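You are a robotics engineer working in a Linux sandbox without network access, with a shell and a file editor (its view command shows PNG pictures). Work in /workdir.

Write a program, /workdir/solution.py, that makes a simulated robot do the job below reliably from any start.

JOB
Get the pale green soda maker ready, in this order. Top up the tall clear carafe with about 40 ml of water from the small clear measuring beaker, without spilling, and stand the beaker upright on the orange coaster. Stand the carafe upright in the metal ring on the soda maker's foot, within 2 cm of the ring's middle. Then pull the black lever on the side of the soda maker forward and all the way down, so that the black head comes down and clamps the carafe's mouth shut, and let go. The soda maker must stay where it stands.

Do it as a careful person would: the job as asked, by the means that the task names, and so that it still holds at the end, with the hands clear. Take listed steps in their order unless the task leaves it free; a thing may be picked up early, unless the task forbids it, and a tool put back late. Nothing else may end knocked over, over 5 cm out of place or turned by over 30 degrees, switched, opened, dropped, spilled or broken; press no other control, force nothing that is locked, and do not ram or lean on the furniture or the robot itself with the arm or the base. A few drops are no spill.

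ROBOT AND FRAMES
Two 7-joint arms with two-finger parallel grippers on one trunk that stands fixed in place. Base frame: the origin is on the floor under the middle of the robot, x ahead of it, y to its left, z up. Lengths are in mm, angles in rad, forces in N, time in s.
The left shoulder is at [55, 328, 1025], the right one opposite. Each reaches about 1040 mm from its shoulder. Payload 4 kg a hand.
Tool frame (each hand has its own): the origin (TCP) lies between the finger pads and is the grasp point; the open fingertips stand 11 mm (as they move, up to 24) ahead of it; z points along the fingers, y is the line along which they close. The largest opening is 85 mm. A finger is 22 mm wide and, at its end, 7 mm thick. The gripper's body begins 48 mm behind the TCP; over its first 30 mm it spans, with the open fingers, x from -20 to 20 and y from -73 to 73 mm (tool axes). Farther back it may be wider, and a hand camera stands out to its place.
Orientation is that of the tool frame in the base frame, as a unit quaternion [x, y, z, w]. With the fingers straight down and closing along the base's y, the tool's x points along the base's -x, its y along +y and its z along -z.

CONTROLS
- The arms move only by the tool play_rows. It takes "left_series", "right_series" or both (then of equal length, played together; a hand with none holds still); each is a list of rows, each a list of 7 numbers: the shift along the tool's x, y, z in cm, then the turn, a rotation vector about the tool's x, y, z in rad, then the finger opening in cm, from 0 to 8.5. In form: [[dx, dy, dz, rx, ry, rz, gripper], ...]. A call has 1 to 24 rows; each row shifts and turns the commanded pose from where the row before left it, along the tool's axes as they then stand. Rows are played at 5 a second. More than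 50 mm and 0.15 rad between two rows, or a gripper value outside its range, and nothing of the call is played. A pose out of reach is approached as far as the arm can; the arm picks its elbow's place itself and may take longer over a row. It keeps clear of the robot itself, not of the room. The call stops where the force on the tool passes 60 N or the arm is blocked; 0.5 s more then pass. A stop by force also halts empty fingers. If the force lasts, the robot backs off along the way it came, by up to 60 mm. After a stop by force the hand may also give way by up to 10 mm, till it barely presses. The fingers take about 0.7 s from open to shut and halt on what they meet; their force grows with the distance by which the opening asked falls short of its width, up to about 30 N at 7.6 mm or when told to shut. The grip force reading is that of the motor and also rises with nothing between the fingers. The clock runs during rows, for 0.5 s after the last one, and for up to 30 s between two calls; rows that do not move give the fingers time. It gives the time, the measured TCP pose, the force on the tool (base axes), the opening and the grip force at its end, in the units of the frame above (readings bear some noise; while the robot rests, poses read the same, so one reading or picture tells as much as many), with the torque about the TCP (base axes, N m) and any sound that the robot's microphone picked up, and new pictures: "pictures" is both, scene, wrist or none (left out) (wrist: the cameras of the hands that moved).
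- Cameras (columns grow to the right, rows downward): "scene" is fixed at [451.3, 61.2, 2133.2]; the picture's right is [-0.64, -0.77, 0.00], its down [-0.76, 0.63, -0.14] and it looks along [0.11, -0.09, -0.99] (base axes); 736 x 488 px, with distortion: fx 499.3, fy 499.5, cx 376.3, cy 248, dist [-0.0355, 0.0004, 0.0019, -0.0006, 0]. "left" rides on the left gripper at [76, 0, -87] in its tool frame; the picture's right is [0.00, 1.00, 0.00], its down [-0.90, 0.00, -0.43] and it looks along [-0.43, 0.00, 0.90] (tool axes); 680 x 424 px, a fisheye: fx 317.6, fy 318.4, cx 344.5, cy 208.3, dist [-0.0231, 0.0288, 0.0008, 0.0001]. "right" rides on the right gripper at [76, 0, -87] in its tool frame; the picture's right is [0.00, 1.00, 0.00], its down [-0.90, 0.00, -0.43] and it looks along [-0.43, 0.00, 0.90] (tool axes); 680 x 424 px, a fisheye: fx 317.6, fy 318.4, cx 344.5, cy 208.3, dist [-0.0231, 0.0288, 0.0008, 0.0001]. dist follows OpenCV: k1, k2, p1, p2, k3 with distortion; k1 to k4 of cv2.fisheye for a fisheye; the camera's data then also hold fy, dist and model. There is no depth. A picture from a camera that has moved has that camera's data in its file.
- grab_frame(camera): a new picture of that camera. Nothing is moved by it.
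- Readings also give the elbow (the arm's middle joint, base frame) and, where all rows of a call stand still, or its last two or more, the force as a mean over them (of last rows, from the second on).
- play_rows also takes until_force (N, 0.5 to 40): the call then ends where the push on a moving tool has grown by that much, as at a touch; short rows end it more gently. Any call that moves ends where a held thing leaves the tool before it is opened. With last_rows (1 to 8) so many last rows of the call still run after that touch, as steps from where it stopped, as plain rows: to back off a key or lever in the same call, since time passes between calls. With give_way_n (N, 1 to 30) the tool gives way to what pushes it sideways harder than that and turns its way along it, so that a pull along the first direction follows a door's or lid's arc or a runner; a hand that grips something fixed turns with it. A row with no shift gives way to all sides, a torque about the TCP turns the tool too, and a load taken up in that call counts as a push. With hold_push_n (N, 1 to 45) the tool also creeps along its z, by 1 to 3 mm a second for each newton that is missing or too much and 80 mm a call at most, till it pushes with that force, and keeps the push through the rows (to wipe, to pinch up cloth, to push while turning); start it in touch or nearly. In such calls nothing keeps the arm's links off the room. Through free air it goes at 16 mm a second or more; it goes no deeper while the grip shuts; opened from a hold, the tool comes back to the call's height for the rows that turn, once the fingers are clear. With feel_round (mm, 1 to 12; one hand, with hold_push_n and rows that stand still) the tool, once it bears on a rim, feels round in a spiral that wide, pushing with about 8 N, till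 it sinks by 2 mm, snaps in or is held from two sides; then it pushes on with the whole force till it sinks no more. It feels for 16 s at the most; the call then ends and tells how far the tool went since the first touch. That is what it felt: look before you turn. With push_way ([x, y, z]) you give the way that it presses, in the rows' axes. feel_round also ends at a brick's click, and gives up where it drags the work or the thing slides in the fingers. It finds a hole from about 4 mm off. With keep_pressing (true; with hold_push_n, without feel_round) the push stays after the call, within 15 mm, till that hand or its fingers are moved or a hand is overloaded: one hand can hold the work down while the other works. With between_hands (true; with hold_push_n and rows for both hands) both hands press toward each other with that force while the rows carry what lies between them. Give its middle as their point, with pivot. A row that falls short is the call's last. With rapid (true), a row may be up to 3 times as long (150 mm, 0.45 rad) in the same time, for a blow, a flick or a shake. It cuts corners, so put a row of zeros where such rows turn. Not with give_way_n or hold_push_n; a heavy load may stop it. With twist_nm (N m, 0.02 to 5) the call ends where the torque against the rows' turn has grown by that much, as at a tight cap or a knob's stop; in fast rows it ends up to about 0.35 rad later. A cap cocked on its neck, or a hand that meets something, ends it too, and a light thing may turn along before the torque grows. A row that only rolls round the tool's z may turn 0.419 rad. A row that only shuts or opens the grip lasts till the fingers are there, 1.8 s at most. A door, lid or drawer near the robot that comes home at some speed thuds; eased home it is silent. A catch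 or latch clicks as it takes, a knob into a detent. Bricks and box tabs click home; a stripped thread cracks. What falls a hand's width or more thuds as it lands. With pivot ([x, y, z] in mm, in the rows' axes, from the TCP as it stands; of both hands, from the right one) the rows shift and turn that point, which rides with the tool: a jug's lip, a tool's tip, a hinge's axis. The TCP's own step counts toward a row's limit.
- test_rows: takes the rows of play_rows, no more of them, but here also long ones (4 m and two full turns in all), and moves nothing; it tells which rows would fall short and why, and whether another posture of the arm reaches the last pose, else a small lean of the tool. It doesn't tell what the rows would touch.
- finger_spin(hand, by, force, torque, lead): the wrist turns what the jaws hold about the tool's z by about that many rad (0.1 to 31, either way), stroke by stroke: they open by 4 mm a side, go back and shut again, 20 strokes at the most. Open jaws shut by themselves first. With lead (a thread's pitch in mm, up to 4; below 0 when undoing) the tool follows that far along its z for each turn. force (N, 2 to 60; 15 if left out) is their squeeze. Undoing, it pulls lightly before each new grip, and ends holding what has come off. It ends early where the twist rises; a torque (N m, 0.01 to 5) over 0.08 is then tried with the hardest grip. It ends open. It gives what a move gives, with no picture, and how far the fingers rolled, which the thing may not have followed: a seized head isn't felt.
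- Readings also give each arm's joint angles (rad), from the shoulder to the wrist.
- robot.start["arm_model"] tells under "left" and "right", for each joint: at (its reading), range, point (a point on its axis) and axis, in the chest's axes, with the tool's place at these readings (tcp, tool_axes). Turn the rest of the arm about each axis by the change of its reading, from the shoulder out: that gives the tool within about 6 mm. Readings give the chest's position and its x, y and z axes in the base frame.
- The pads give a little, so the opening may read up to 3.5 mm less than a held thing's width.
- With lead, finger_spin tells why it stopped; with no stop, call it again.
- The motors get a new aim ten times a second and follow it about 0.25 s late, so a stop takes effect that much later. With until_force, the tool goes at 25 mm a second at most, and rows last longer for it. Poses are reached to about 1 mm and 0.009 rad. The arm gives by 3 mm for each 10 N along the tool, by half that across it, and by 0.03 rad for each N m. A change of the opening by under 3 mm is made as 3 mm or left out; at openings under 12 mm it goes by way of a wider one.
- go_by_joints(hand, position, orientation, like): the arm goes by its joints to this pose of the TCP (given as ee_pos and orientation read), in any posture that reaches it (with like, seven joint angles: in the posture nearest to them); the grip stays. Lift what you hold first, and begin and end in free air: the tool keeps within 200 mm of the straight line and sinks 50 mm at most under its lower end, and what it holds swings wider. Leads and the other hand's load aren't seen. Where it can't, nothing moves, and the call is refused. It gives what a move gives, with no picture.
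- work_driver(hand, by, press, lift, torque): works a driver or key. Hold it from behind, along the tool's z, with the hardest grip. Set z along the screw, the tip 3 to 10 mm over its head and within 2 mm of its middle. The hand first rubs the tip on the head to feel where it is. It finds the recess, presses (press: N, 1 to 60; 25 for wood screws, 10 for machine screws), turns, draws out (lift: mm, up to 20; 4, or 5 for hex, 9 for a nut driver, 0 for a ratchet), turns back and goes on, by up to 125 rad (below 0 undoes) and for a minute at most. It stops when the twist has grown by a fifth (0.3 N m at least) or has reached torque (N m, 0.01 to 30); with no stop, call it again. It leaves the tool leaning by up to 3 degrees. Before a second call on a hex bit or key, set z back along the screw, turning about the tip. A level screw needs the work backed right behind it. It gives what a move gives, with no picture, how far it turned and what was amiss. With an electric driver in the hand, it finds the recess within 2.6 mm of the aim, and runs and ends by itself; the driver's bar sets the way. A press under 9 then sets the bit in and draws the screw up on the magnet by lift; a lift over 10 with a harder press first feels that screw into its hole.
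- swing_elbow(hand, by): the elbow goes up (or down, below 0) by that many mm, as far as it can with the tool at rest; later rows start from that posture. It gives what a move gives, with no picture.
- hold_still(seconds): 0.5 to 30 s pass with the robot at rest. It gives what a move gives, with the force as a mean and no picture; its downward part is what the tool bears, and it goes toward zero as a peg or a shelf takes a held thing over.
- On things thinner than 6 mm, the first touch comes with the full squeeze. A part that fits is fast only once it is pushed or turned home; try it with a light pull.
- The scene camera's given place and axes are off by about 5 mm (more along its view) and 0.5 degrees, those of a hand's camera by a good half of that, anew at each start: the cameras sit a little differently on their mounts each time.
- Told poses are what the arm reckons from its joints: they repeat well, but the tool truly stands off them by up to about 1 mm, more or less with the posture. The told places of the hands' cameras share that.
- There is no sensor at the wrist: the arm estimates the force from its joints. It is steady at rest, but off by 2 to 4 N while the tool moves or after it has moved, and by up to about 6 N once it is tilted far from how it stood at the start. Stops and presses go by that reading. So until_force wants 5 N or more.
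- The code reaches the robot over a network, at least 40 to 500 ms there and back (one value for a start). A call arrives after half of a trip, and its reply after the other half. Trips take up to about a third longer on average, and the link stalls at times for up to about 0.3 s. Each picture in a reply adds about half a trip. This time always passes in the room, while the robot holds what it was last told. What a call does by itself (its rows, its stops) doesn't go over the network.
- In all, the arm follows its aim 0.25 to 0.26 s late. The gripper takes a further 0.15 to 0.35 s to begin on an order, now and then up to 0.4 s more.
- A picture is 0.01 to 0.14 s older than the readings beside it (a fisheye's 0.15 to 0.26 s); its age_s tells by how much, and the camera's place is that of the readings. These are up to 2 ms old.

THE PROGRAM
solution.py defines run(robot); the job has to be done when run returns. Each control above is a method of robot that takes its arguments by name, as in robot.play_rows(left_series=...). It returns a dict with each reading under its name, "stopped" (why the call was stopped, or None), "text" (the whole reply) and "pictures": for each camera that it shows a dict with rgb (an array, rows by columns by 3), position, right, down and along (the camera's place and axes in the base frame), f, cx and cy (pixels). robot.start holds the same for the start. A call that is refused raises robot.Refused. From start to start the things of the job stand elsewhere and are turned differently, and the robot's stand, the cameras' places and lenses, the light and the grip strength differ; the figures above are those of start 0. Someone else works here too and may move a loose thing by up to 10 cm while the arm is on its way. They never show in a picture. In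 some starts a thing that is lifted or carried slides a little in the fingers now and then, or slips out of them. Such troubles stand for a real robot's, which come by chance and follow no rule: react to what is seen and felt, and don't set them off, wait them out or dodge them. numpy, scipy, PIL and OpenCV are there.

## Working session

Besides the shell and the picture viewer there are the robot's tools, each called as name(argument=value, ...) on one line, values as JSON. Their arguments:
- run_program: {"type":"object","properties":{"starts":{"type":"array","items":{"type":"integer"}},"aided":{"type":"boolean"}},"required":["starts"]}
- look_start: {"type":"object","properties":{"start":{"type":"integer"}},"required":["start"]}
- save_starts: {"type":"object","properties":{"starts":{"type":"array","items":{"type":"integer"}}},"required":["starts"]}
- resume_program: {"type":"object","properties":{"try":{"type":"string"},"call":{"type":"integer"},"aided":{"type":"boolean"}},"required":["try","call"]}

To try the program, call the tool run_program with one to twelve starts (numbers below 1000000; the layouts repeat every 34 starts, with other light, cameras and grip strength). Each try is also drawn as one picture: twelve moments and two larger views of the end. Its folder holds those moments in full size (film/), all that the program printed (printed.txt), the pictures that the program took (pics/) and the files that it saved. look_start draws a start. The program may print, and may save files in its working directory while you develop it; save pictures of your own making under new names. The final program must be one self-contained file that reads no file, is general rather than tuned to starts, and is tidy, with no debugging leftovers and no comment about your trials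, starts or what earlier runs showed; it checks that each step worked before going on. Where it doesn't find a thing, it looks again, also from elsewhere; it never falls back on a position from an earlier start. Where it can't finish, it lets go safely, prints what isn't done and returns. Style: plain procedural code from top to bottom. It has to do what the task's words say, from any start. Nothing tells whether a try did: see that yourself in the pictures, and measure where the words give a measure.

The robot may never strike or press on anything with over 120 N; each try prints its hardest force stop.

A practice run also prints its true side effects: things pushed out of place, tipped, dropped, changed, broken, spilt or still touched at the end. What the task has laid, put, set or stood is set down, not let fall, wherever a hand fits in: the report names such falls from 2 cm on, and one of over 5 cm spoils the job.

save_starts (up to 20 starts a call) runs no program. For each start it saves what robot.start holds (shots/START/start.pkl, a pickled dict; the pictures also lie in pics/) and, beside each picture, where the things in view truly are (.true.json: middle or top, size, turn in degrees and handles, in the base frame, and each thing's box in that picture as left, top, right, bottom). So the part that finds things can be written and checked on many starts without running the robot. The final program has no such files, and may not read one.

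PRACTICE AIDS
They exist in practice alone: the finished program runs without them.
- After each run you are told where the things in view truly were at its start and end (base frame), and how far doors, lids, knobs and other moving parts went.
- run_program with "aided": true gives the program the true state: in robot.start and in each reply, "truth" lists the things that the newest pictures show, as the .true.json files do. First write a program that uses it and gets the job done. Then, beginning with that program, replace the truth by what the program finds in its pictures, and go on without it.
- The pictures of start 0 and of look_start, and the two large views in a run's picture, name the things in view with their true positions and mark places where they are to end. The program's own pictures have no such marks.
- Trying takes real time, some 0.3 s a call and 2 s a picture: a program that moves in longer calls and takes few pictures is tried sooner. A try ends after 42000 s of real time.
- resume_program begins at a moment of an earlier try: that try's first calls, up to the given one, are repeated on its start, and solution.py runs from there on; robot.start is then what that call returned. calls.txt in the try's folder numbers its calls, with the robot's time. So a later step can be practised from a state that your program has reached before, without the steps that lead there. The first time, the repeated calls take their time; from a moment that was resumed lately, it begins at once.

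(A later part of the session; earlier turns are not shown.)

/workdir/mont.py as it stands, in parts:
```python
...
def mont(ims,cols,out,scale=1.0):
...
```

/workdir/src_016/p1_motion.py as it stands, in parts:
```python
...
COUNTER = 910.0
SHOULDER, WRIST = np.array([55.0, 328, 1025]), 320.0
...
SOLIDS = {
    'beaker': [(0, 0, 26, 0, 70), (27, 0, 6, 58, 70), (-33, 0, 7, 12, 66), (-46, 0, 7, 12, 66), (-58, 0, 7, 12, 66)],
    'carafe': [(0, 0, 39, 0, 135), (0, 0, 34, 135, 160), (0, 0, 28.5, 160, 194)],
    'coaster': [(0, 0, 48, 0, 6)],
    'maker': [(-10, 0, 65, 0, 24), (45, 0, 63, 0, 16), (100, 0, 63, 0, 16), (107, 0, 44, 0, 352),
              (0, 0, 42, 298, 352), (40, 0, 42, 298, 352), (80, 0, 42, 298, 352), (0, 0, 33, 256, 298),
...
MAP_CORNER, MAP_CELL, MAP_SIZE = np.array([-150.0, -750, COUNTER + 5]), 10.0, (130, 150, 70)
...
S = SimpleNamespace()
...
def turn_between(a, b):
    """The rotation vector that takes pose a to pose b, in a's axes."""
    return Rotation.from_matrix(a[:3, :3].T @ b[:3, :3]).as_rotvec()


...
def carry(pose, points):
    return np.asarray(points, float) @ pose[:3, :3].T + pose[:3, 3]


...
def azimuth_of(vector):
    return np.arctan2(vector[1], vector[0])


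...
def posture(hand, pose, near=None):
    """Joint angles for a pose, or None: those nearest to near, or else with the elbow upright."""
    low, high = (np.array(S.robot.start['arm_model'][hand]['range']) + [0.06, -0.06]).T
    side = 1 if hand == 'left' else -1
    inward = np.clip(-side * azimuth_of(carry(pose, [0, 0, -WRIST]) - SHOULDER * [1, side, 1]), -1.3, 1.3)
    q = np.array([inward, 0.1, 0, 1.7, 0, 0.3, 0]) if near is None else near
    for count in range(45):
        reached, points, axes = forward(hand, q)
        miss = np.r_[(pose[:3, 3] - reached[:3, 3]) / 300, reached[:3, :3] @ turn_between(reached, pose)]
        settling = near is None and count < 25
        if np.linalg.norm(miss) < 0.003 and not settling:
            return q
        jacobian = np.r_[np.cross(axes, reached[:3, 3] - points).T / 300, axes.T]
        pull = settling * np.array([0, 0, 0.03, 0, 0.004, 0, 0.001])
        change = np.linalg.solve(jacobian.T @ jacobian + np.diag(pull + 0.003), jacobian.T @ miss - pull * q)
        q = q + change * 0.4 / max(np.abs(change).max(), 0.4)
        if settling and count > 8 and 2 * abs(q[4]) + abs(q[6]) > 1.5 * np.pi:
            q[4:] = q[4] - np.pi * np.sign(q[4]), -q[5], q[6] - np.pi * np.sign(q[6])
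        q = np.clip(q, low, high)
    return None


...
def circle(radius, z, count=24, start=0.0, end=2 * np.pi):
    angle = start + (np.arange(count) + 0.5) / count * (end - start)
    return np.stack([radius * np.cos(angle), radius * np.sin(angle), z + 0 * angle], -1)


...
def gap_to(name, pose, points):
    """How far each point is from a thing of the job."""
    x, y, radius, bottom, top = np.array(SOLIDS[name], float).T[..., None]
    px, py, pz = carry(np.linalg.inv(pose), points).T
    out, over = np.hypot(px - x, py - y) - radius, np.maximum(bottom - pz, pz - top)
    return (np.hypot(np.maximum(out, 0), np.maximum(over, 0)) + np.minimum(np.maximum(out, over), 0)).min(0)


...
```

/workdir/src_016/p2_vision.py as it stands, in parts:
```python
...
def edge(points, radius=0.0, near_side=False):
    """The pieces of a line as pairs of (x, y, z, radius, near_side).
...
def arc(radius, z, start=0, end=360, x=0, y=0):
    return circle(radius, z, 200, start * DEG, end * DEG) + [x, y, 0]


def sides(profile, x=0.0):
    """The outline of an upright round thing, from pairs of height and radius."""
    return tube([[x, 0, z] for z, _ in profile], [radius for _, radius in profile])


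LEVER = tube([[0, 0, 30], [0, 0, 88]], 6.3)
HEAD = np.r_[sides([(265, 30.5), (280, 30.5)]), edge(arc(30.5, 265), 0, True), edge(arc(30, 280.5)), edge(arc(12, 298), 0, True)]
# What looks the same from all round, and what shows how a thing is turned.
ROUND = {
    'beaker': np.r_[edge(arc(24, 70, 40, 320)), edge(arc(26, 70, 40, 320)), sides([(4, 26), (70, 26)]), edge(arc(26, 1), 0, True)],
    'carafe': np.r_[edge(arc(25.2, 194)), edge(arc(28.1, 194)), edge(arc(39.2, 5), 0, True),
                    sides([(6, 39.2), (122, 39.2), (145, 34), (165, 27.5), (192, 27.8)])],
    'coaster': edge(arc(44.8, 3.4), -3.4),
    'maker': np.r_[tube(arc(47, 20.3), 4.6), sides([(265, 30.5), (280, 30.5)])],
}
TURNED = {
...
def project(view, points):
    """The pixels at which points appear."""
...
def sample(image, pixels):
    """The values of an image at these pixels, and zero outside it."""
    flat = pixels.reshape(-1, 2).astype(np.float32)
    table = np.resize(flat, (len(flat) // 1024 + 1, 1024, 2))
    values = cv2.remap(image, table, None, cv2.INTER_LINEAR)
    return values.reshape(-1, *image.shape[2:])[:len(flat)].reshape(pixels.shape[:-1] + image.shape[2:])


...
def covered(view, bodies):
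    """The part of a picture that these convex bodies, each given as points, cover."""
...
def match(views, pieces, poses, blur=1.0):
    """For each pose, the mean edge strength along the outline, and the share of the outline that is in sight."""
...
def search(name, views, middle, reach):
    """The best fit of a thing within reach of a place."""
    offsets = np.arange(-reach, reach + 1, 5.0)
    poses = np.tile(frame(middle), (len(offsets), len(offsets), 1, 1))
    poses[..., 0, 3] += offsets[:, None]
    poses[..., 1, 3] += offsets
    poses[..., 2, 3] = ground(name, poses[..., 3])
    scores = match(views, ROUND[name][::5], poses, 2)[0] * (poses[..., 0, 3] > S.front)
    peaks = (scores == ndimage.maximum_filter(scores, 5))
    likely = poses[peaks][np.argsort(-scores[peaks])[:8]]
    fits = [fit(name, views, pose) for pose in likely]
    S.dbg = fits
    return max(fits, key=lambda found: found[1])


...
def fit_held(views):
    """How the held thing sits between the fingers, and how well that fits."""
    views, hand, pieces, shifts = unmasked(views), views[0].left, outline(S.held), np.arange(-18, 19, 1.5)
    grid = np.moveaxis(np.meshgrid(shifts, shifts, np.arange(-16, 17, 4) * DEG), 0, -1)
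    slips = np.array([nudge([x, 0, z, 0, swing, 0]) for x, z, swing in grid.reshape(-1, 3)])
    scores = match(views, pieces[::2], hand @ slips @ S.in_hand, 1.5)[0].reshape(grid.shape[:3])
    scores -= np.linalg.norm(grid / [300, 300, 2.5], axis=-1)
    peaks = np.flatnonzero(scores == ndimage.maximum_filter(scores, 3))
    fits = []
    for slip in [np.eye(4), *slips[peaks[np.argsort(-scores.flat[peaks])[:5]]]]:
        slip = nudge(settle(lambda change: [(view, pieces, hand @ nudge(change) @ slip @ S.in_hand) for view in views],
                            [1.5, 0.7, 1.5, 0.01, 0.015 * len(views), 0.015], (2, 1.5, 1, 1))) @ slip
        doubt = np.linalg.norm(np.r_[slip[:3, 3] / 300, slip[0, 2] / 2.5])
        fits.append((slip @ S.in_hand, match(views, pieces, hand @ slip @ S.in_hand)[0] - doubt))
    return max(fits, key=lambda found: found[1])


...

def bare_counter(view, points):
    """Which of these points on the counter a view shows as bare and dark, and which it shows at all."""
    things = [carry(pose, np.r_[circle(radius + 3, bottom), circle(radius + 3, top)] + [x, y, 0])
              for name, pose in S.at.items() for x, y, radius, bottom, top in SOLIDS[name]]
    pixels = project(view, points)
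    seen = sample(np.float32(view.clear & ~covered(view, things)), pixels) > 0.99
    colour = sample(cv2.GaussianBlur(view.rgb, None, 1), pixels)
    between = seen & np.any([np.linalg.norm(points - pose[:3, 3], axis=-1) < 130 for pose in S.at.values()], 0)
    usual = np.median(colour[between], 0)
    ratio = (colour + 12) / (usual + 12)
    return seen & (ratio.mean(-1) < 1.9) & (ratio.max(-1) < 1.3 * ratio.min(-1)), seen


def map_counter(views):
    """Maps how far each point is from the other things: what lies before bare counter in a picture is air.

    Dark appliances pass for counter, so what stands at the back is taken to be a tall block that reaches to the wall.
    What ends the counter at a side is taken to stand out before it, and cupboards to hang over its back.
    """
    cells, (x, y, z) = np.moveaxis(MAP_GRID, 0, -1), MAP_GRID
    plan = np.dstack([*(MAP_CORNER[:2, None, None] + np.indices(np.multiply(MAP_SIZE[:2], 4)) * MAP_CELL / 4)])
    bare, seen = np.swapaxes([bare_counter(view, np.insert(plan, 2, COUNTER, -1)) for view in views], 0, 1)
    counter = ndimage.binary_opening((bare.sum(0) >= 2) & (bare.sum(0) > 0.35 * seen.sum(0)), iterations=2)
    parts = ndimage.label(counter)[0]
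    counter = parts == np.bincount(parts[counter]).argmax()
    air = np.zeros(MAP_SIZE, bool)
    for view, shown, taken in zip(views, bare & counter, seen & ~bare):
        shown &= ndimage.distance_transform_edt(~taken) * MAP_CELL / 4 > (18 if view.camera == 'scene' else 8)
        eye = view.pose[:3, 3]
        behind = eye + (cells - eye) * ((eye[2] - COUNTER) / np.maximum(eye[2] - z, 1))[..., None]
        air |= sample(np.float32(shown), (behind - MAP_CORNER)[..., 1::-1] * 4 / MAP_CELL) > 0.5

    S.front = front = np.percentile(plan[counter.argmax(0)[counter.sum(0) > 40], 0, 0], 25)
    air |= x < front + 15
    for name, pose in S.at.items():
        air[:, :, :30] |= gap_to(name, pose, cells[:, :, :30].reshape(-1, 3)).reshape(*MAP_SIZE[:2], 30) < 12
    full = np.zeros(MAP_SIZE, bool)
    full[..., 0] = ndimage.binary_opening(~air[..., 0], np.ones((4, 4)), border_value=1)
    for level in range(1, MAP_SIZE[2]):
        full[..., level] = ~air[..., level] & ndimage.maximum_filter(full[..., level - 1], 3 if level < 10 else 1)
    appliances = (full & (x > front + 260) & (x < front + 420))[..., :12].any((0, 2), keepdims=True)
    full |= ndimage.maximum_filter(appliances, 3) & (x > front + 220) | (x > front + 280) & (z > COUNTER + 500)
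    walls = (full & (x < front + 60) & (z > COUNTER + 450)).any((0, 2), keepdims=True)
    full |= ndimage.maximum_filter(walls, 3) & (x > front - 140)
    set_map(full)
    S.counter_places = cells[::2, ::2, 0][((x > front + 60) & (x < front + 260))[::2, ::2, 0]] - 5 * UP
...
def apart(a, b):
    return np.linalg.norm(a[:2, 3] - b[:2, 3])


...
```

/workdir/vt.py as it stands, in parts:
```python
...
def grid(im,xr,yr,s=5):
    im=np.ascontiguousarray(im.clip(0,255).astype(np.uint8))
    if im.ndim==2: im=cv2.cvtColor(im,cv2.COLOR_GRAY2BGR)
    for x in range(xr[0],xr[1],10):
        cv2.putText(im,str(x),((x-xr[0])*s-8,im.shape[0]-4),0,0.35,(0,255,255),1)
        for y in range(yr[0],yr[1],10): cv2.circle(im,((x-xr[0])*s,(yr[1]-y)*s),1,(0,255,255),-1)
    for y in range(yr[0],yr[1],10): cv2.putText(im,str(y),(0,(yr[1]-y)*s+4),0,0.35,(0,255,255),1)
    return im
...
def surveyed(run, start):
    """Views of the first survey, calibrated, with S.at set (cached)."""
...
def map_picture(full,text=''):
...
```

View /workdir/v/a.png

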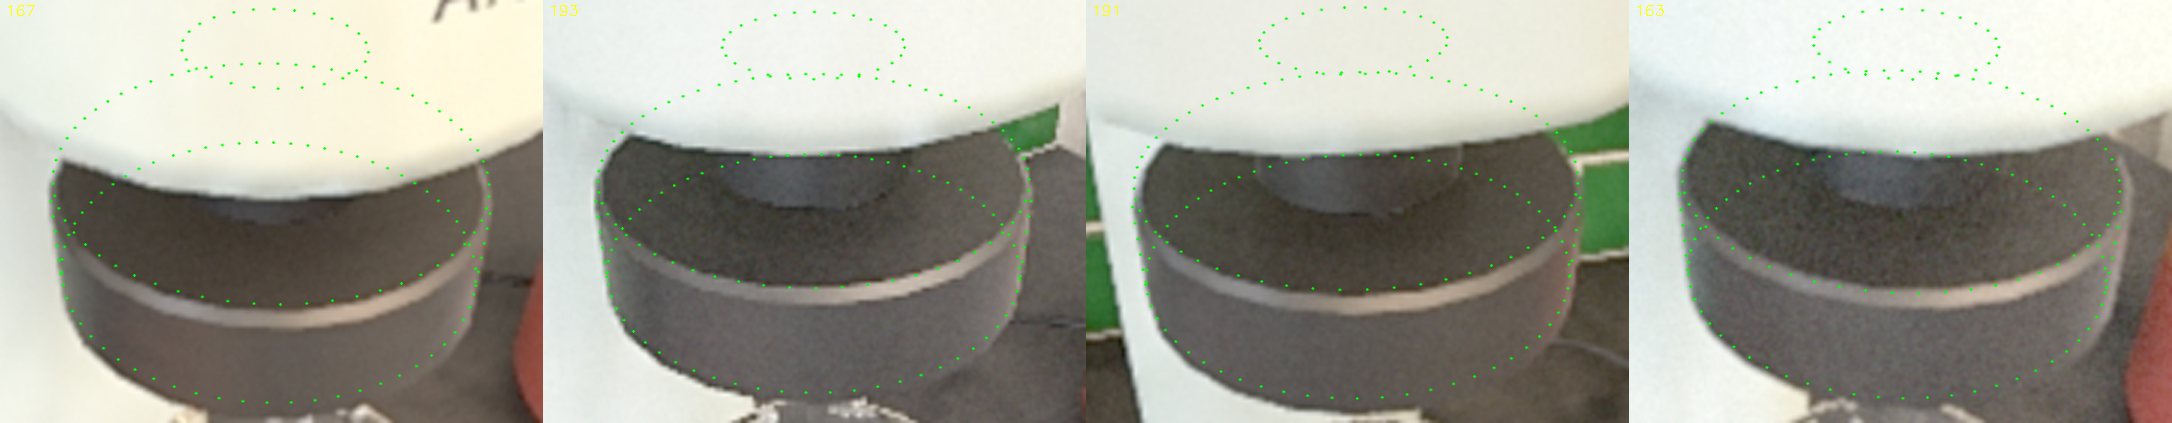

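```bash
cd /workdir && export OMP_NUM_THREADS=1 OPENBLAS_NUM_THREADS=1 && cat > ed.py <<'EOF'
p1,p2,p3='/workdir/src/p1_motion.py','/workdir/src/p2_vision.py','/workdir/src/p3_steps.py'
def sub(f,a,b):
    s=open(f).read(); assert s.count(a)==1,(f,a,s.count(a)); open(f,'w').write(s.replace(a,b))
def fn(f,name,new):
    """Replaces the top-level function of this name."""
    import re
    s=open(f).read(); m=re.search(r'^def %s\(.*?(?=\n\n\n|\Z)'%name,s,re.S|re.M); assert m,name
    open(f,'w').write(s[:m.start()]+new.strip('\n')+('\n' if m.end()==len(s) else '')+s[m.end():])
EOF
python - <<'EOF'
from ed import *
# IK about the wrist point
sub(p1,"""    inward = np.clip(-side * azimuth_of(carry(pose, [0, 0, -WRIST]) - SHOULDER * [1, side, 1]), -1.3, 1.3)
""","""    wrist = carry(pose, [0, 0, -WRIST])
    inward = np.clip(-side * azimuth_of(wrist - SHOULDER * [1, side, 1]), -1.3, 1.3)
""")
sub(p1,"""        miss = np.r_[(pose[:3, 3] - reached[:3, 3]) / 300, reached[:3, :3] @ turn_between(reached, pose)]
""","""        there = carry(reached, [0, 0, -WRIST])
        miss = np.r_[(wrist - there) / 300, reached[:3, :3] @ turn_between(reached, pose)]
""")
sub(p1,"""        jacobian = np.r_[np.cross(axes, reached[:3, 3] - points).T / 300, axes.T]
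""","""        jacobian = np.r_[np.cross(axes, there - points).T / 300, axes.T]
        if settling and count < 12:
            jacobian[3:, :4] = 0
""")
# head model
sub(p2,"HEAD = np.r_[sides([(265, 30.5), (280, 30.5)]), edge(arc(30.5, 265), 0, True), edge(arc(30, 280.5)), edge(arc(12, 298), 0, True)]",
"""HEAD = np.r_[sides([(264, 30.8), (279, 30.8)]), edge(arc(31, 263.2), 0, True), edge(arc(31, 278.4), 0, True),
             edge(arc(30, 281.5)), edge(arc(12, 298), 0, True)]""")
sub(p2,"sides([(265, 30.5), (280, 30.5)])],\n}","sides([(264, 30.8), (279, 30.8)])],\n}")
# memory
sub(p2,"""    scores = match(views, ROUND[name][::5], poses, 2)[0] * (poses[..., 0, 3] > S.front)
""","""    scores = np.concatenate([match(views, ROUND[name][::5], rows, 2)[0] for rows in np.array_split(poses, reach // 20)])
    scores *= poses[..., 0, 3] > S.front
""")
sub(p2,"""    scores = match(views, pieces[::2], hand @ slips @ S.in_hand, 1.5)[0].reshape(grid.shape[:3])
""","""    scores = np.reshape([match(views, pieces[::2], hand @ part @ S.in_hand, 1.5)[0] for part in np.split(slips, 5)], grid.shape[:3])
""")
fn(p2,'bare_counter','''
def bare_counter(view, points):
    """What a view shows of these points on the counter.

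    Returns where it shows bare counter, where it shows anything but the robot and the things of the job,
    and where it shows the beaker or the carafe with nothing before it, how far away that is.
    """
    pixels = project(view, points)
    clear = sample(np.float32(view.clear), pixels) > 0.99
    behind = {}
    for name, pose in S.at.items():
        bodies = [carry(pose, np.r_[circle(radius + 3, bottom), circle(radius + 3, top)] + [x, y, 0])
                  for x, y, radius, bottom, top in SOLIDS[name]]
        behind[name] = sample(np.float32(covered(view, bodies)), pixels) > 0.01
    seen = clear & ~np.any(list(behind.values()), 0)
    colour = sample(cv2.GaussianBlur(view.rgb, None, 1), pixels)
    between = seen & np.any([np.linalg.norm(points - pose[:3, 3], axis=-1) < 130 for pose in S.at.values()], 0)
    ratio = (colour + 12) / (np.median(colour[between], 0) + 12)
    glass = np.max([behind[name] * np.float32(apart(S.at[name], view.pose)) for name in ('beaker', 'carafe')], 0)
    return (seen & (ratio.mean(-1) < 1.9) & (ratio.max(-1) < 1.3 * ratio.min(-1)), seen,
            glass * (clear & (ratio.mean(-1) < 3)))
''')
sub(p2,"""    bare, seen = np.swapaxes([bare_counter(view, np.insert(plan, 2, COUNTER, -1)) for view in views], 0, 1)
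""","""    bare, seen, glass = map(np.array, zip(*[bare_counter(view, np.insert(plan, 2, COUNTER, -1)) for view in views]))
""")
sub(p2,"""    for view, shown, taken in zip(views, bare & counter, seen & ~bare):
        shown &= ndimage.distance_transform_edt(~taken) * MAP_CELL / 4 > (18 if view.camera == 'scene' else 8)
        eye = view.pose[:3, 3]
        behind = eye + (cells - eye) * ((eye[2] - COUNTER) / np.maximum(eye[2] - z, 1))[..., None]
        air |= sample(np.float32(shown), (behind - MAP_CORNER)[..., 1::-1] * 4 / MAP_CELL) > 0.5
""","""    for view, depth, taken in zip(views, np.where(bare & counter, 2000, glass), seen & ~bare):
        depth *= ndimage.distance_transform_edt(~taken) * MAP_CELL / 4 > (18 if view.camera == 'scene' else 8)
        eye, depth = view.pose[:3, 3], ndimage.minimum_filter(depth, 2)
        for level in range(MAP_SIZE[2]):
            out = cells[:, :, level, :2] - eye[:2]
            behind = eye[:2] + out * (eye[2] - COUNTER) / max(eye[2] - z[0, 0, level], 1)
            air[..., level] |= sample(depth, (behind - MAP_CORNER[:2])[..., ::-1] * 4 / MAP_CELL) > np.linalg.norm(out, axis=-1)
""")
sub(p2,"""    for name, pose in S.at.items():
        air[:, :, :30] |= gap_to(name, pose, cells[:, :, :30].reshape(-1, 3)).reshape(*MAP_SIZE[:2], 30) < 12
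""","""    for name, pose in S.at.items():
        around = np.linalg.norm(cells[:, :, 0] - pose[:3, 3], axis=-1) < 200
        air[around, :30] |= gap_to(name, pose, cells[around, :30].reshape(-1, 3)).reshape(-1, 30) < 12
""")
sub(p2,"what lies before bare counter in a picture is air.","what lies before bare counter or glass in a picture is air.")
EOF
cat > t_x.py <<'EOF'
from vt import *
import resource
ims=[]
for run,st in ((16,7),(16,23),(16,16),(14,18),(14,0),(16,30)):
    V=surveyed(run,st); t=time.time(); map_counter(V); print(time.time()-t,resource.getrusage(0).ru_maxrss/1e3); ims.append(map_picture(S.map<0,str(st))); del V
mont(ims,3,'v/a.png')
EOF
python t_x.py
```

```text
1.5802772045135498 371.044
1.5087902545928955 401.772
1.5173215866088867 402.068
1.5647990703582764 448.216
1.529005765914917 456.38
1.5373551845550537 456.38
```

```bash
cd /workdir && wc -l src/*.py && cat build.sh && cat src/p1_motion.py
```

```text
   44 src/arm.py
   45 src/base.py
   41 src/dev.py
   25 src/e1.py
   37 src/e2.py
   35 src/e3.py
   34 src/e4.py
  404 src/p1_motion.py
  448 src/p2_vision.py
  390 src/p3_steps.py
   67 src/rec.py
   66 src/stub.py
 1636 total
#!/bin/bash
# build.sh dev | final
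cd /workdir/src
case $1 in
 dev) cat p1_motion.py p2_vision.py p3_steps.py rec.py;;
 final) cat p1_motion.py p2_vision.py p3_steps.py | grep -v -E '^\s*(log\(|S\.dbg = )';;
esac > ../solution.py
python -c "compile(open('/workdir/solution.py').read(),'s','exec')"
"""Tops up the carafe from the beaker, stands both in their places and clamps the soda maker.

Lengths are in mm, angles in rad, poses are 4 x 4 matrices in the base frame.
"""
from types import SimpleNamespace

import cv2
import numpy as np
from scipy import ndimage, optimize, spatial
from scipy.spatial.transform import Rotation

DEG = np.pi / 180
UP = np.array([0.0, 0.0, 1.0])
COUNTER = 910.0
SHOULDER, WRIST = np.array([55.0, 328, 1025]), 320.0
WANTED_ML, ENOUGH_ML = 40.0, 34.0

# Shapes, each in its own frame on the counter. Cylinders are (x, y, radius, bottom, top).
# The beaker's x points to its spout; the soda maker's points from the ring to the column.
BEAKER_TOP, BEAKER_FLOOR, SPOUT = 70.0, 5.0, 33.0
CARAFE_TOP, NECK = 194.0, 177.0
COASTER_TOP, FOOT_TOP, HEAD_TRAVEL = 6.0, 16.0, 53.3
LEVER_PIVOT = np.array([15.0, -56.0, 322.0])
SOLIDS = {
    'beaker': [(0, 0, 26, 0, 70), (27, 0, 6, 58, 70), (-33, 0, 7, 12, 66), (-46, 0, 7, 12, 66), (-58, 0, 7, 12, 66)],
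    'carafe': [(0, 0, 39, 0, 135), (0, 0, 34, 135, 160), (0, 0, 28.5, 160, 194)],
    'coaster': [(0, 0, 48, 0, 6)],
    'maker': [(-10, 0, 65, 0, 24), (45, 0, 63, 0, 16), (100, 0, 63, 0, 16), (107, 0, 44, 0, 352),
              (0, 0, 42, 298, 352), (40, 0, 42, 298, 352), (80, 0, 42, 298, 352), (0, 0, 33, 256, 298),
              (25, 0, 19, 352, 372), (15, -56, 11, 312, 412), (-25, -56, 11, 312, 340), (-60, -56, 15, 312, 340)],
}
# Boxes of the hand behind its fingers, in the tool frame: x from, x to, half width, z from, z to.
HAND_BOXES = [(-18, 18, 40, -100, -48), (-56, -37, 18, -120, -84), (65, 100, 15, -115, -84),
              (36, 75, 46, -168, -140)]

MAP_CORNER, MAP_CELL, MAP_SIZE = np.array([-150.0, -750, COUNTER + 5]), 10.0, (130, 150, 70)
MAP_GRID = MAP_CORNER[:, None, None, None] + MAP_CELL * np.indices(MAP_SIZE)
LEAST_ROOM = 5.0

OPENING = {'beaker': 70.0, 'carafe': 85.0}
READY_TILT, LEVER_DOWN = 24 * DEG, 80 * DEG
ML_PER_MM = 1.85
# The height of the water that stays in the beaker, and the tilt in degrees that leaves it there.
TILT_FOR_LEVEL = [(8, 82), (13, 75.5), (16, 72), (18.7, 69), (22.3, 66), (26, 62.5), (33, 55)]

S = SimpleNamespace()


class Trouble(Exception):
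    """A step did not work, or things are not as they were."""


# ---------------------------------------------------------------- poses

def turn(vector):
    return cv2.Rodrigues(np.array(vector, float))[0]


def turn_between(a, b):
    """The rotation vector that takes pose a to pose b, in a's axes."""
    return Rotation.from_matrix(a[:3, :3].T @ b[:3, :3]).as_rotvec()


def frame(position=(0, 0, 0), rotation=np.eye(3)):
    pose = np.eye(4)
    pose[:3, :3], pose[:3, 3] = rotation, position
    return pose


def carry(pose, points):
    return np.asarray(points, float) @ pose[:3, :3].T + pose[:3, 3]


def heading(azimuth):
    return np.array([np.cos(azimuth), np.sin(azimuth), 0.0])


def azimuth_of(vector):
    return np.arctan2(vector[1], vector[0])


def standing(x, y, yaw=0.0, z=COUNTER):
    return frame([x, y, z], turn(yaw * UP))


def lean_of(pose):
    return np.arccos(min(pose[2, 2], 1.0))


def pointing(position, azimuth, pitch, roll=0.0):
    """The tool pose with its fingers pitched down along an azimuth and its camera on top."""
    return frame(position, turn(azimuth * UP) @ turn([0, pitch + np.pi / 2, 0]) @ turn([0, 0, np.pi + roll]))


def looking(eye, target):
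    """The tool pose whose camera is at eye and looks at target."""
    way = np.subtract(target, eye)
    pitch = np.arctan2(-way[2], np.hypot(way[0], way[1])) - 0.444
    return pointing(eye, azimuth_of(way), pitch) @ frame([-76, 0, 87])


def raised(pose, by):
    return frame(by * UP) @ pose


def drawn_back(pose, by):
    return pose @ frame([0, 0, -by])


def stood_off(pose):
    """The pose behind and above a grip, from where the hand comes in and to where it leaves."""
    return raised(drawn_back(pose, 42), 53)


def steps(a, b, shift, angle=0.1):
    """Evenly spaced poses after a, up to b."""
    way, spin = b[:3, 3] - a[:3, 3], turn_between(a, b)
    count = int(np.ceil(max(np.linalg.norm(way) / shift, np.linalg.norm(spin) / angle, 1e-6)))
    return [frame(a[:3, 3] + way * k / count, a[:3, :3] @ turn(spin * k / count)) for k in range(1, count + 1)]


# ---------------------------------------------------------------- the arms

def note(reply):
    S.now.update(reply)
    return reply


def wait(seconds):
    note(S.robot.hold_still(seconds=seconds))
    check_hold()


def tool(hand):
    return frame(S.now[hand + '_ee_pos'], Rotation.from_quat(S.now[hand + '_orientation']).as_matrix())


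def joints(hand):
    return np.array(S.now[hand + '_joint angles'])


def forward(hand, q):
    """The tool pose, and a point on each joint's axis with that axis, at the joint angles q."""
    model = S.robot.start['arm_model'][hand]
    rotation, shift = np.eye(3), np.array(S.robot.start['chest position'])
    points, axes = [], []
    for point, axis, change in zip(np.array(model['point']), np.array(model['axis']), q - np.array(model['at'])):
        points.append(rotation @ point + shift)
        axes.append(rotation @ axis)
        rotation = rotation @ turn(axis * change)
        shift = points[-1] - rotation @ point
    pose = frame(rotation @ model['tcp'] + shift, rotation @ np.transpose(model['tool_axes']))
    return pose, np.array(points), np.array(axes)


def posture(hand, pose, near=None):
    """Joint angles for a pose, or None: those nearest to near, or else with the elbow upright."""
    low, high = (np.array(S.robot.start['arm_model'][hand]['range']) + [0.06, -0.06]).T
    side = 1 if hand == 'left' else -1
    wrist = carry(pose, [0, 0, -WRIST])
    inward = np.clip(-side * azimuth_of(wrist - SHOULDER * [1, side, 1]), -1.3, 1.3)
    q = np.array([inward, 0.1, 0, 1.7, 0, 0.3, 0]) if near is None else near
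    for count in range(45):
        reached, points, axes = forward(hand, q)
        there = carry(reached, [0, 0, -WRIST])
        miss = np.r_[(wrist - there) / 300, reached[:3, :3] @ turn_between(reached, pose)]
        settling = near is None and count < 25
        if np.linalg.norm(miss) < 0.003 and not settling:
            return q
        jacobian = np.r_[np.cross(axes, there - points).T / 300, axes.T]
        if settling and count < 12:
            jacobian[3:, :4] = 0
        pull = settling * np.array([0, 0, 0.03, 0, 0.004, 0, 0.001])
        change = np.linalg.solve(jacobian.T @ jacobian + np.diag(pull + 0.003), jacobian.T @ miss - pull * q)
        q = q + change * 0.4 / max(np.abs(change).max(), 0.4)
        if settling and count > 8 and 2 * abs(q[4]) + abs(q[6]) > 1.5 * np.pi:
            q[4:] = q[4] - np.pi * np.sign(q[4]), -q[5], q[6] - np.pi * np.sign(q[6])
        q = np.clip(q, low, high)
    return None


def reaches(hand, poses):
    """Whether the arm can run through these poses in rows, clear of things and with its elbow upright."""
    q = None
    for pose in poses[:1] + [pose for a, b in zip(poses, poses[1:]) for pose in steps(a, b, 30)]:
        last, q = q, posture(hand, pose, q)
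        if q is None or abs(q[2]) > 0.9 or not 0.3 < q[3] < 2.42 or distance(arm_points(hand, q)[:18]).min() < 60:
            return False
        if last is not None and np.abs(q - last).max() > 0.3:
            return False
    return True


def play(hand, poses, **options):
    """Plays a row for each pose, or more for a long step; tells whether all of them ran without a stop."""
    poses = [pose for a, b in zip([S.aim[hand]] + poses, poses) for pose in steps(a, b, 45, 0.14)]
    for first in range(0, len(poses), 24):
        rows = []
        for pose in poses[first:first + 24]:
            last = S.aim[hand]
            shift = last[:3, :3].T @ (pose[:3, 3] - last[:3, 3]) / 10
            rows.append([*shift.tolist(), *turn_between(last, pose).tolist(), S.opening[hand] / 10])
            S.aim[hand] = pose
        reply = note(S.robot.play_rows(**{hand + '_series': rows}, **options))
        if reply['stopped'] or np.linalg.norm(tool(hand)[:3, 3] - S.aim[hand][:3, 3]) > 12:
            S.aim[hand] = tool(hand)
            check_hold()
            return False
    check_hold()
    return True


def slide(hand, pose, shift=15, **options):
    """Moves the tool straight to a pose; tells whether it got there without a stop."""
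    return play(hand, steps(S.aim[hand], pose, shift, 0.08), **options)


def set_fingers(hand, opening):
    """Opens or shuts the fingers and returns the gap between them."""
    S.opening[hand] = float(opening)
    play(hand, [S.aim[hand]] * 2)
    return S.now[hand + '_finger_gap']


def held_pose():
    return tool('left') @ S.in_hand


def ground(name, places):
    """The height on which a thing stands at these places."""
    base, top = {'beaker': ('coaster', COASTER_TOP), 'carafe': ('maker', FOOT_TOP)}.get(name, (name, 0))
    return COUNTER + (top and top * (np.linalg.norm(places[..., :2] - S.at[base][:2, 3], axis=-1) < 40))


def release():
    """Notes that what was held now stands under the hand, and returns its name."""
    name, pose, S.held = S.held, held_pose(), None
    S.at[name] = standing(*pose[:2, 3], azimuth_of(pose[:3, 0]), ground(name, pose[:3, 3]))
    return name


def check_hold():
    if S.held and S.now['left_finger_gap'] < 40:
        raise Trouble(f'the {release()} slipped out of the fingers')


# ---------------------------------------------------------------- keeping clear

def box_points(x_from, x_to, y_from, y_to, z_from, z_to):
    spans = [np.linspace(a, b, int((b - a) / 14) + 2) for a, b in ((x_from, x_to), (y_from, y_to), (z_from, z_to))]
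    return np.stack(np.meshgrid(*spans), -1).reshape(-1, 3)


def circle(radius, z, count=24, start=0.0, end=2 * np.pi):
    angle = start + (np.arange(count) + 0.5) / count * (end - start)
    return np.stack([radius * np.cos(angle), radius * np.sin(angle), z + 0 * angle], -1)


def hand_points(opening):
    finger = np.r_[box_points(-11, 11, opening / 2, opening / 2 + 12, -20, 19),
                   box_points(-17, 17, opening / 2 + 8, opening / 2 + 33, -40, -21),
                   box_points(-17, 17, 54, max(66, opening / 2 + 35), -84, -45)]
    wrist = [circle(38 if z > -260 else 50, z, 14) for z in range(-100, -370, -20)]
    boxes = [box_points(a, b, -half, half, c, d) for a, b, half, c, d in HAND_BOXES]
    return np.concatenate([finger, finger * [1, -1, 1], *wrist, *boxes])


def solid_points(name):
    return np.concatenate([circle(radius, z, int(radius / 2) + 3) + [x, y, 0] for x, y, radius, bottom, top in SOLIDS[name]
                           for z in np.linspace(bottom, top, int((top - bottom) / 14) + 2)])


def laden(name, in_hand):
    """The points of the left hand with a thing in it."""
    return np.r_[hand_points(54), carry(in_hand, solid_points(name))]


def gap_to(name, pose, points):
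    """How far each point is from a thing of the job."""
    x, y, radius, bottom, top = np.array(SOLIDS[name], float).T[..., None]
    px, py, pz = carry(np.linalg.inv(pose), points).T
    out, over = np.hypot(px - x, py - y) - radius, np.maximum(bottom - pz, pz - top)
    return (np.hypot(np.maximum(out, 0), np.maximum(over, 0)) + np.minimum(np.maximum(out, over), 0)).min(0)


def set_map(full):
    """Notes for each cell how far it is from the full ones and from the robot's post and head."""
    x, y, z = MAP_GRID
    full = full | (x < -15) & (abs(y) < 50) | (x < 45) & (abs(y) < 120) & (z > 1420)
    S.map = MAP_CELL * (ndimage.distance_transform_edt(~full) - (ndimage.distance_transform_edt(full) - 1).clip(0)) - 1


def map_cells(points):
    return tuple(np.clip(np.rint((points - MAP_CORNER) / MAP_CELL).astype(int), 0, np.array(MAP_SIZE) - 1).T)


def distance(points, without=()):
    """How far each point is from the things of the job and from the other things on the counter."""
    return np.min([S.map[map_cells(points)]] + [gap_to(name, pose, points) for name, pose in S.at.items()
                                                if name not in without and name != S.held], 0)


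def room(poses, body, without=()):
    """The least clearance of a body, given as points, at these poses; gives up where it is too small."""
    least = np.inf
    for pose in poses[::-1]:
        if least > LEAST_ROOM:
            least = min(least, distance(carry(pose, body), without).min())
    return least


def arm_points(hand, q):
    """Points along the middle of the upper arm, the forearm and the wrist."""
    pose, points, _ = forward(hand, q)
    corners = [points[1], points[3], points[5], carry(pose, [0, 0, -100])]
    return np.concatenate([np.linspace(a, b, 9) for a, b in zip(corners, corners[1:])])


def way_room(hand, way, body, lean_limit, needed):
    """The least clearance on a way by the joints, through these postures; gives up below needed.

    Near its ends the way may be as tight as they are.
    """
    other = 'right' if hand == 'left' else 'left'
    other_hand, other_arm = carry(tool(other), hand_points(85)[::12]), arm_points(other, joints(other))

    def placed(q):
        pose, arm = forward(hand, q)[0], arm_points(hand, q)
        points = carry(pose, body)
        return pose, points, min(distance(points).min(), distance(arm[:18]).min() - 55, points[:, 2].min() - COUNTER,
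                                 np.linalg.norm(points[::9, None] - other_hand, axis=2).min() - 30,
                                 np.linalg.norm(points[::9, None] - other_arm, axis=2).min() - 70,
                                 np.linalg.norm(arm[:, None] - other_arm, axis=2).min() - 120)

    ends = [placed(way[0]), placed(way[-1])]
    least, points = np.inf, ends[0][1]
    for a, b in zip(way, way[1:]):
        stride = 0.07 / (np.abs(b - a).max() + 1e-6)
        share, step = 0.0, stride / 5
        while share < 1 and least > needed:
            share, last = min(share + step, 1), points
            pose, points, clearance = placed(a + (b - a) * share)
            if hand == 'left' and S.held and lean_of(pose @ S.in_hand) > lean_limit:
                return -np.inf
            if all(clearance < tight - 3 + 0.1 * np.linalg.norm(points - there, axis=1).max() for _, there, tight in ends):
                least = min(least, clearance)
            step = min(stride, step * max(clearance, 10) / (np.linalg.norm(points - last, axis=1).max() + 1e-6))
    return least


def route(hand, goal):
    """Postures that lead to the goal pose, by way of others where that gives more room or keeps a load upright."""
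    start, end = joints(hand), posture(hand, goal)
    if end is None:
        raise Trouble('a pose is out of reach')
    loaded = hand == 'left' and S.held
    body = laden(S.held, S.in_hand) if loaded else hand_points(S.now[hand + '_finger_gap'])
    lean_limit = max(lean_of(goal @ S.in_hand), lean_of(held_pose()), 8 * DEG) + 2 * DEG if loaded else np.pi
    best, best_room = [end], way_room(hand, [start, end], body, lean_limit, 0)
    random = np.random.default_rng(0)
    for count in range(500):
        if best_room > max(25 - count / 15, LEAST_ROOM):
            return best
        vias, bulge = [], (random.normal(size=3) * [1, 1, 0.5] + [-0.5, 0, 0.7]) * min(30 + count, 120)
        for share in np.linspace(0, 1, 3 + count % 4)[1:-1]:
            near = start + (end - start) * np.r_[[share] * 6, np.clip(random.normal(share, count / 400), 0, 1)]
            via = frame(bulge * np.sqrt(np.sin(share * np.pi)) + random.normal(size=3) * 15) @ forward(hand, near)[0]
            if loaded:
                via[:3, :3] = turn(np.cross((via @ S.in_hand)[:3, 2], UP)) @ via[:3, :3]
            vias.append(posture(hand, via, near))
        if all(q is not None and abs(q[2]) < 0.9 for q in vias):
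            least = way_room(hand, [start, *vias, end], body, lean_limit, max(best_room, 0))
            if least > best_room:
                best, best_room = vias + [end], least
    raise Trouble('there is no clear way for the hand')


def hop(hand, q):
    """Goes by the joints to q, in halves where the tool would swing wide or the arm finds no way."""
    way = np.linspace(joints(hand), q, 9)
    places = np.array([forward(hand, part)[0][:3, 3] for part in way])
    wide = np.linalg.norm(places - np.linspace(places[0], places[-1], 9), axis=1).max()
    if wide < 130 and places[:, 2].min() > min(places[0, 2], places[-1, 2]) - 30:
        pose = forward(hand, q)[0]
        try:
            reply = note(S.robot.go_by_joints(hand=hand, position=pose[:3, 3].tolist(), like=q.tolist(),
                                              orientation=Rotation.from_matrix(pose[:3, :3]).as_quat().tolist()))
        except S.robot.Refused as refusal:
            if np.abs(q - way[0]).max() < 0.15:
                raise Trouble(f'the arm finds no way: {refusal}')
        else:
            S.aim[hand] = tool(hand) if reply['stopped'] else pose
            check_hold()
            if reply['stopped']:
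                raise Trouble('the arm was stopped on its way: ' + reply['stopped'])
            return
    hop(hand, way[4])
    hop(hand, q)


def travel(hand, goal):
    """Takes the tool through free air to the goal pose."""
    for q in route(hand, goal):
        hop(hand, q)
```

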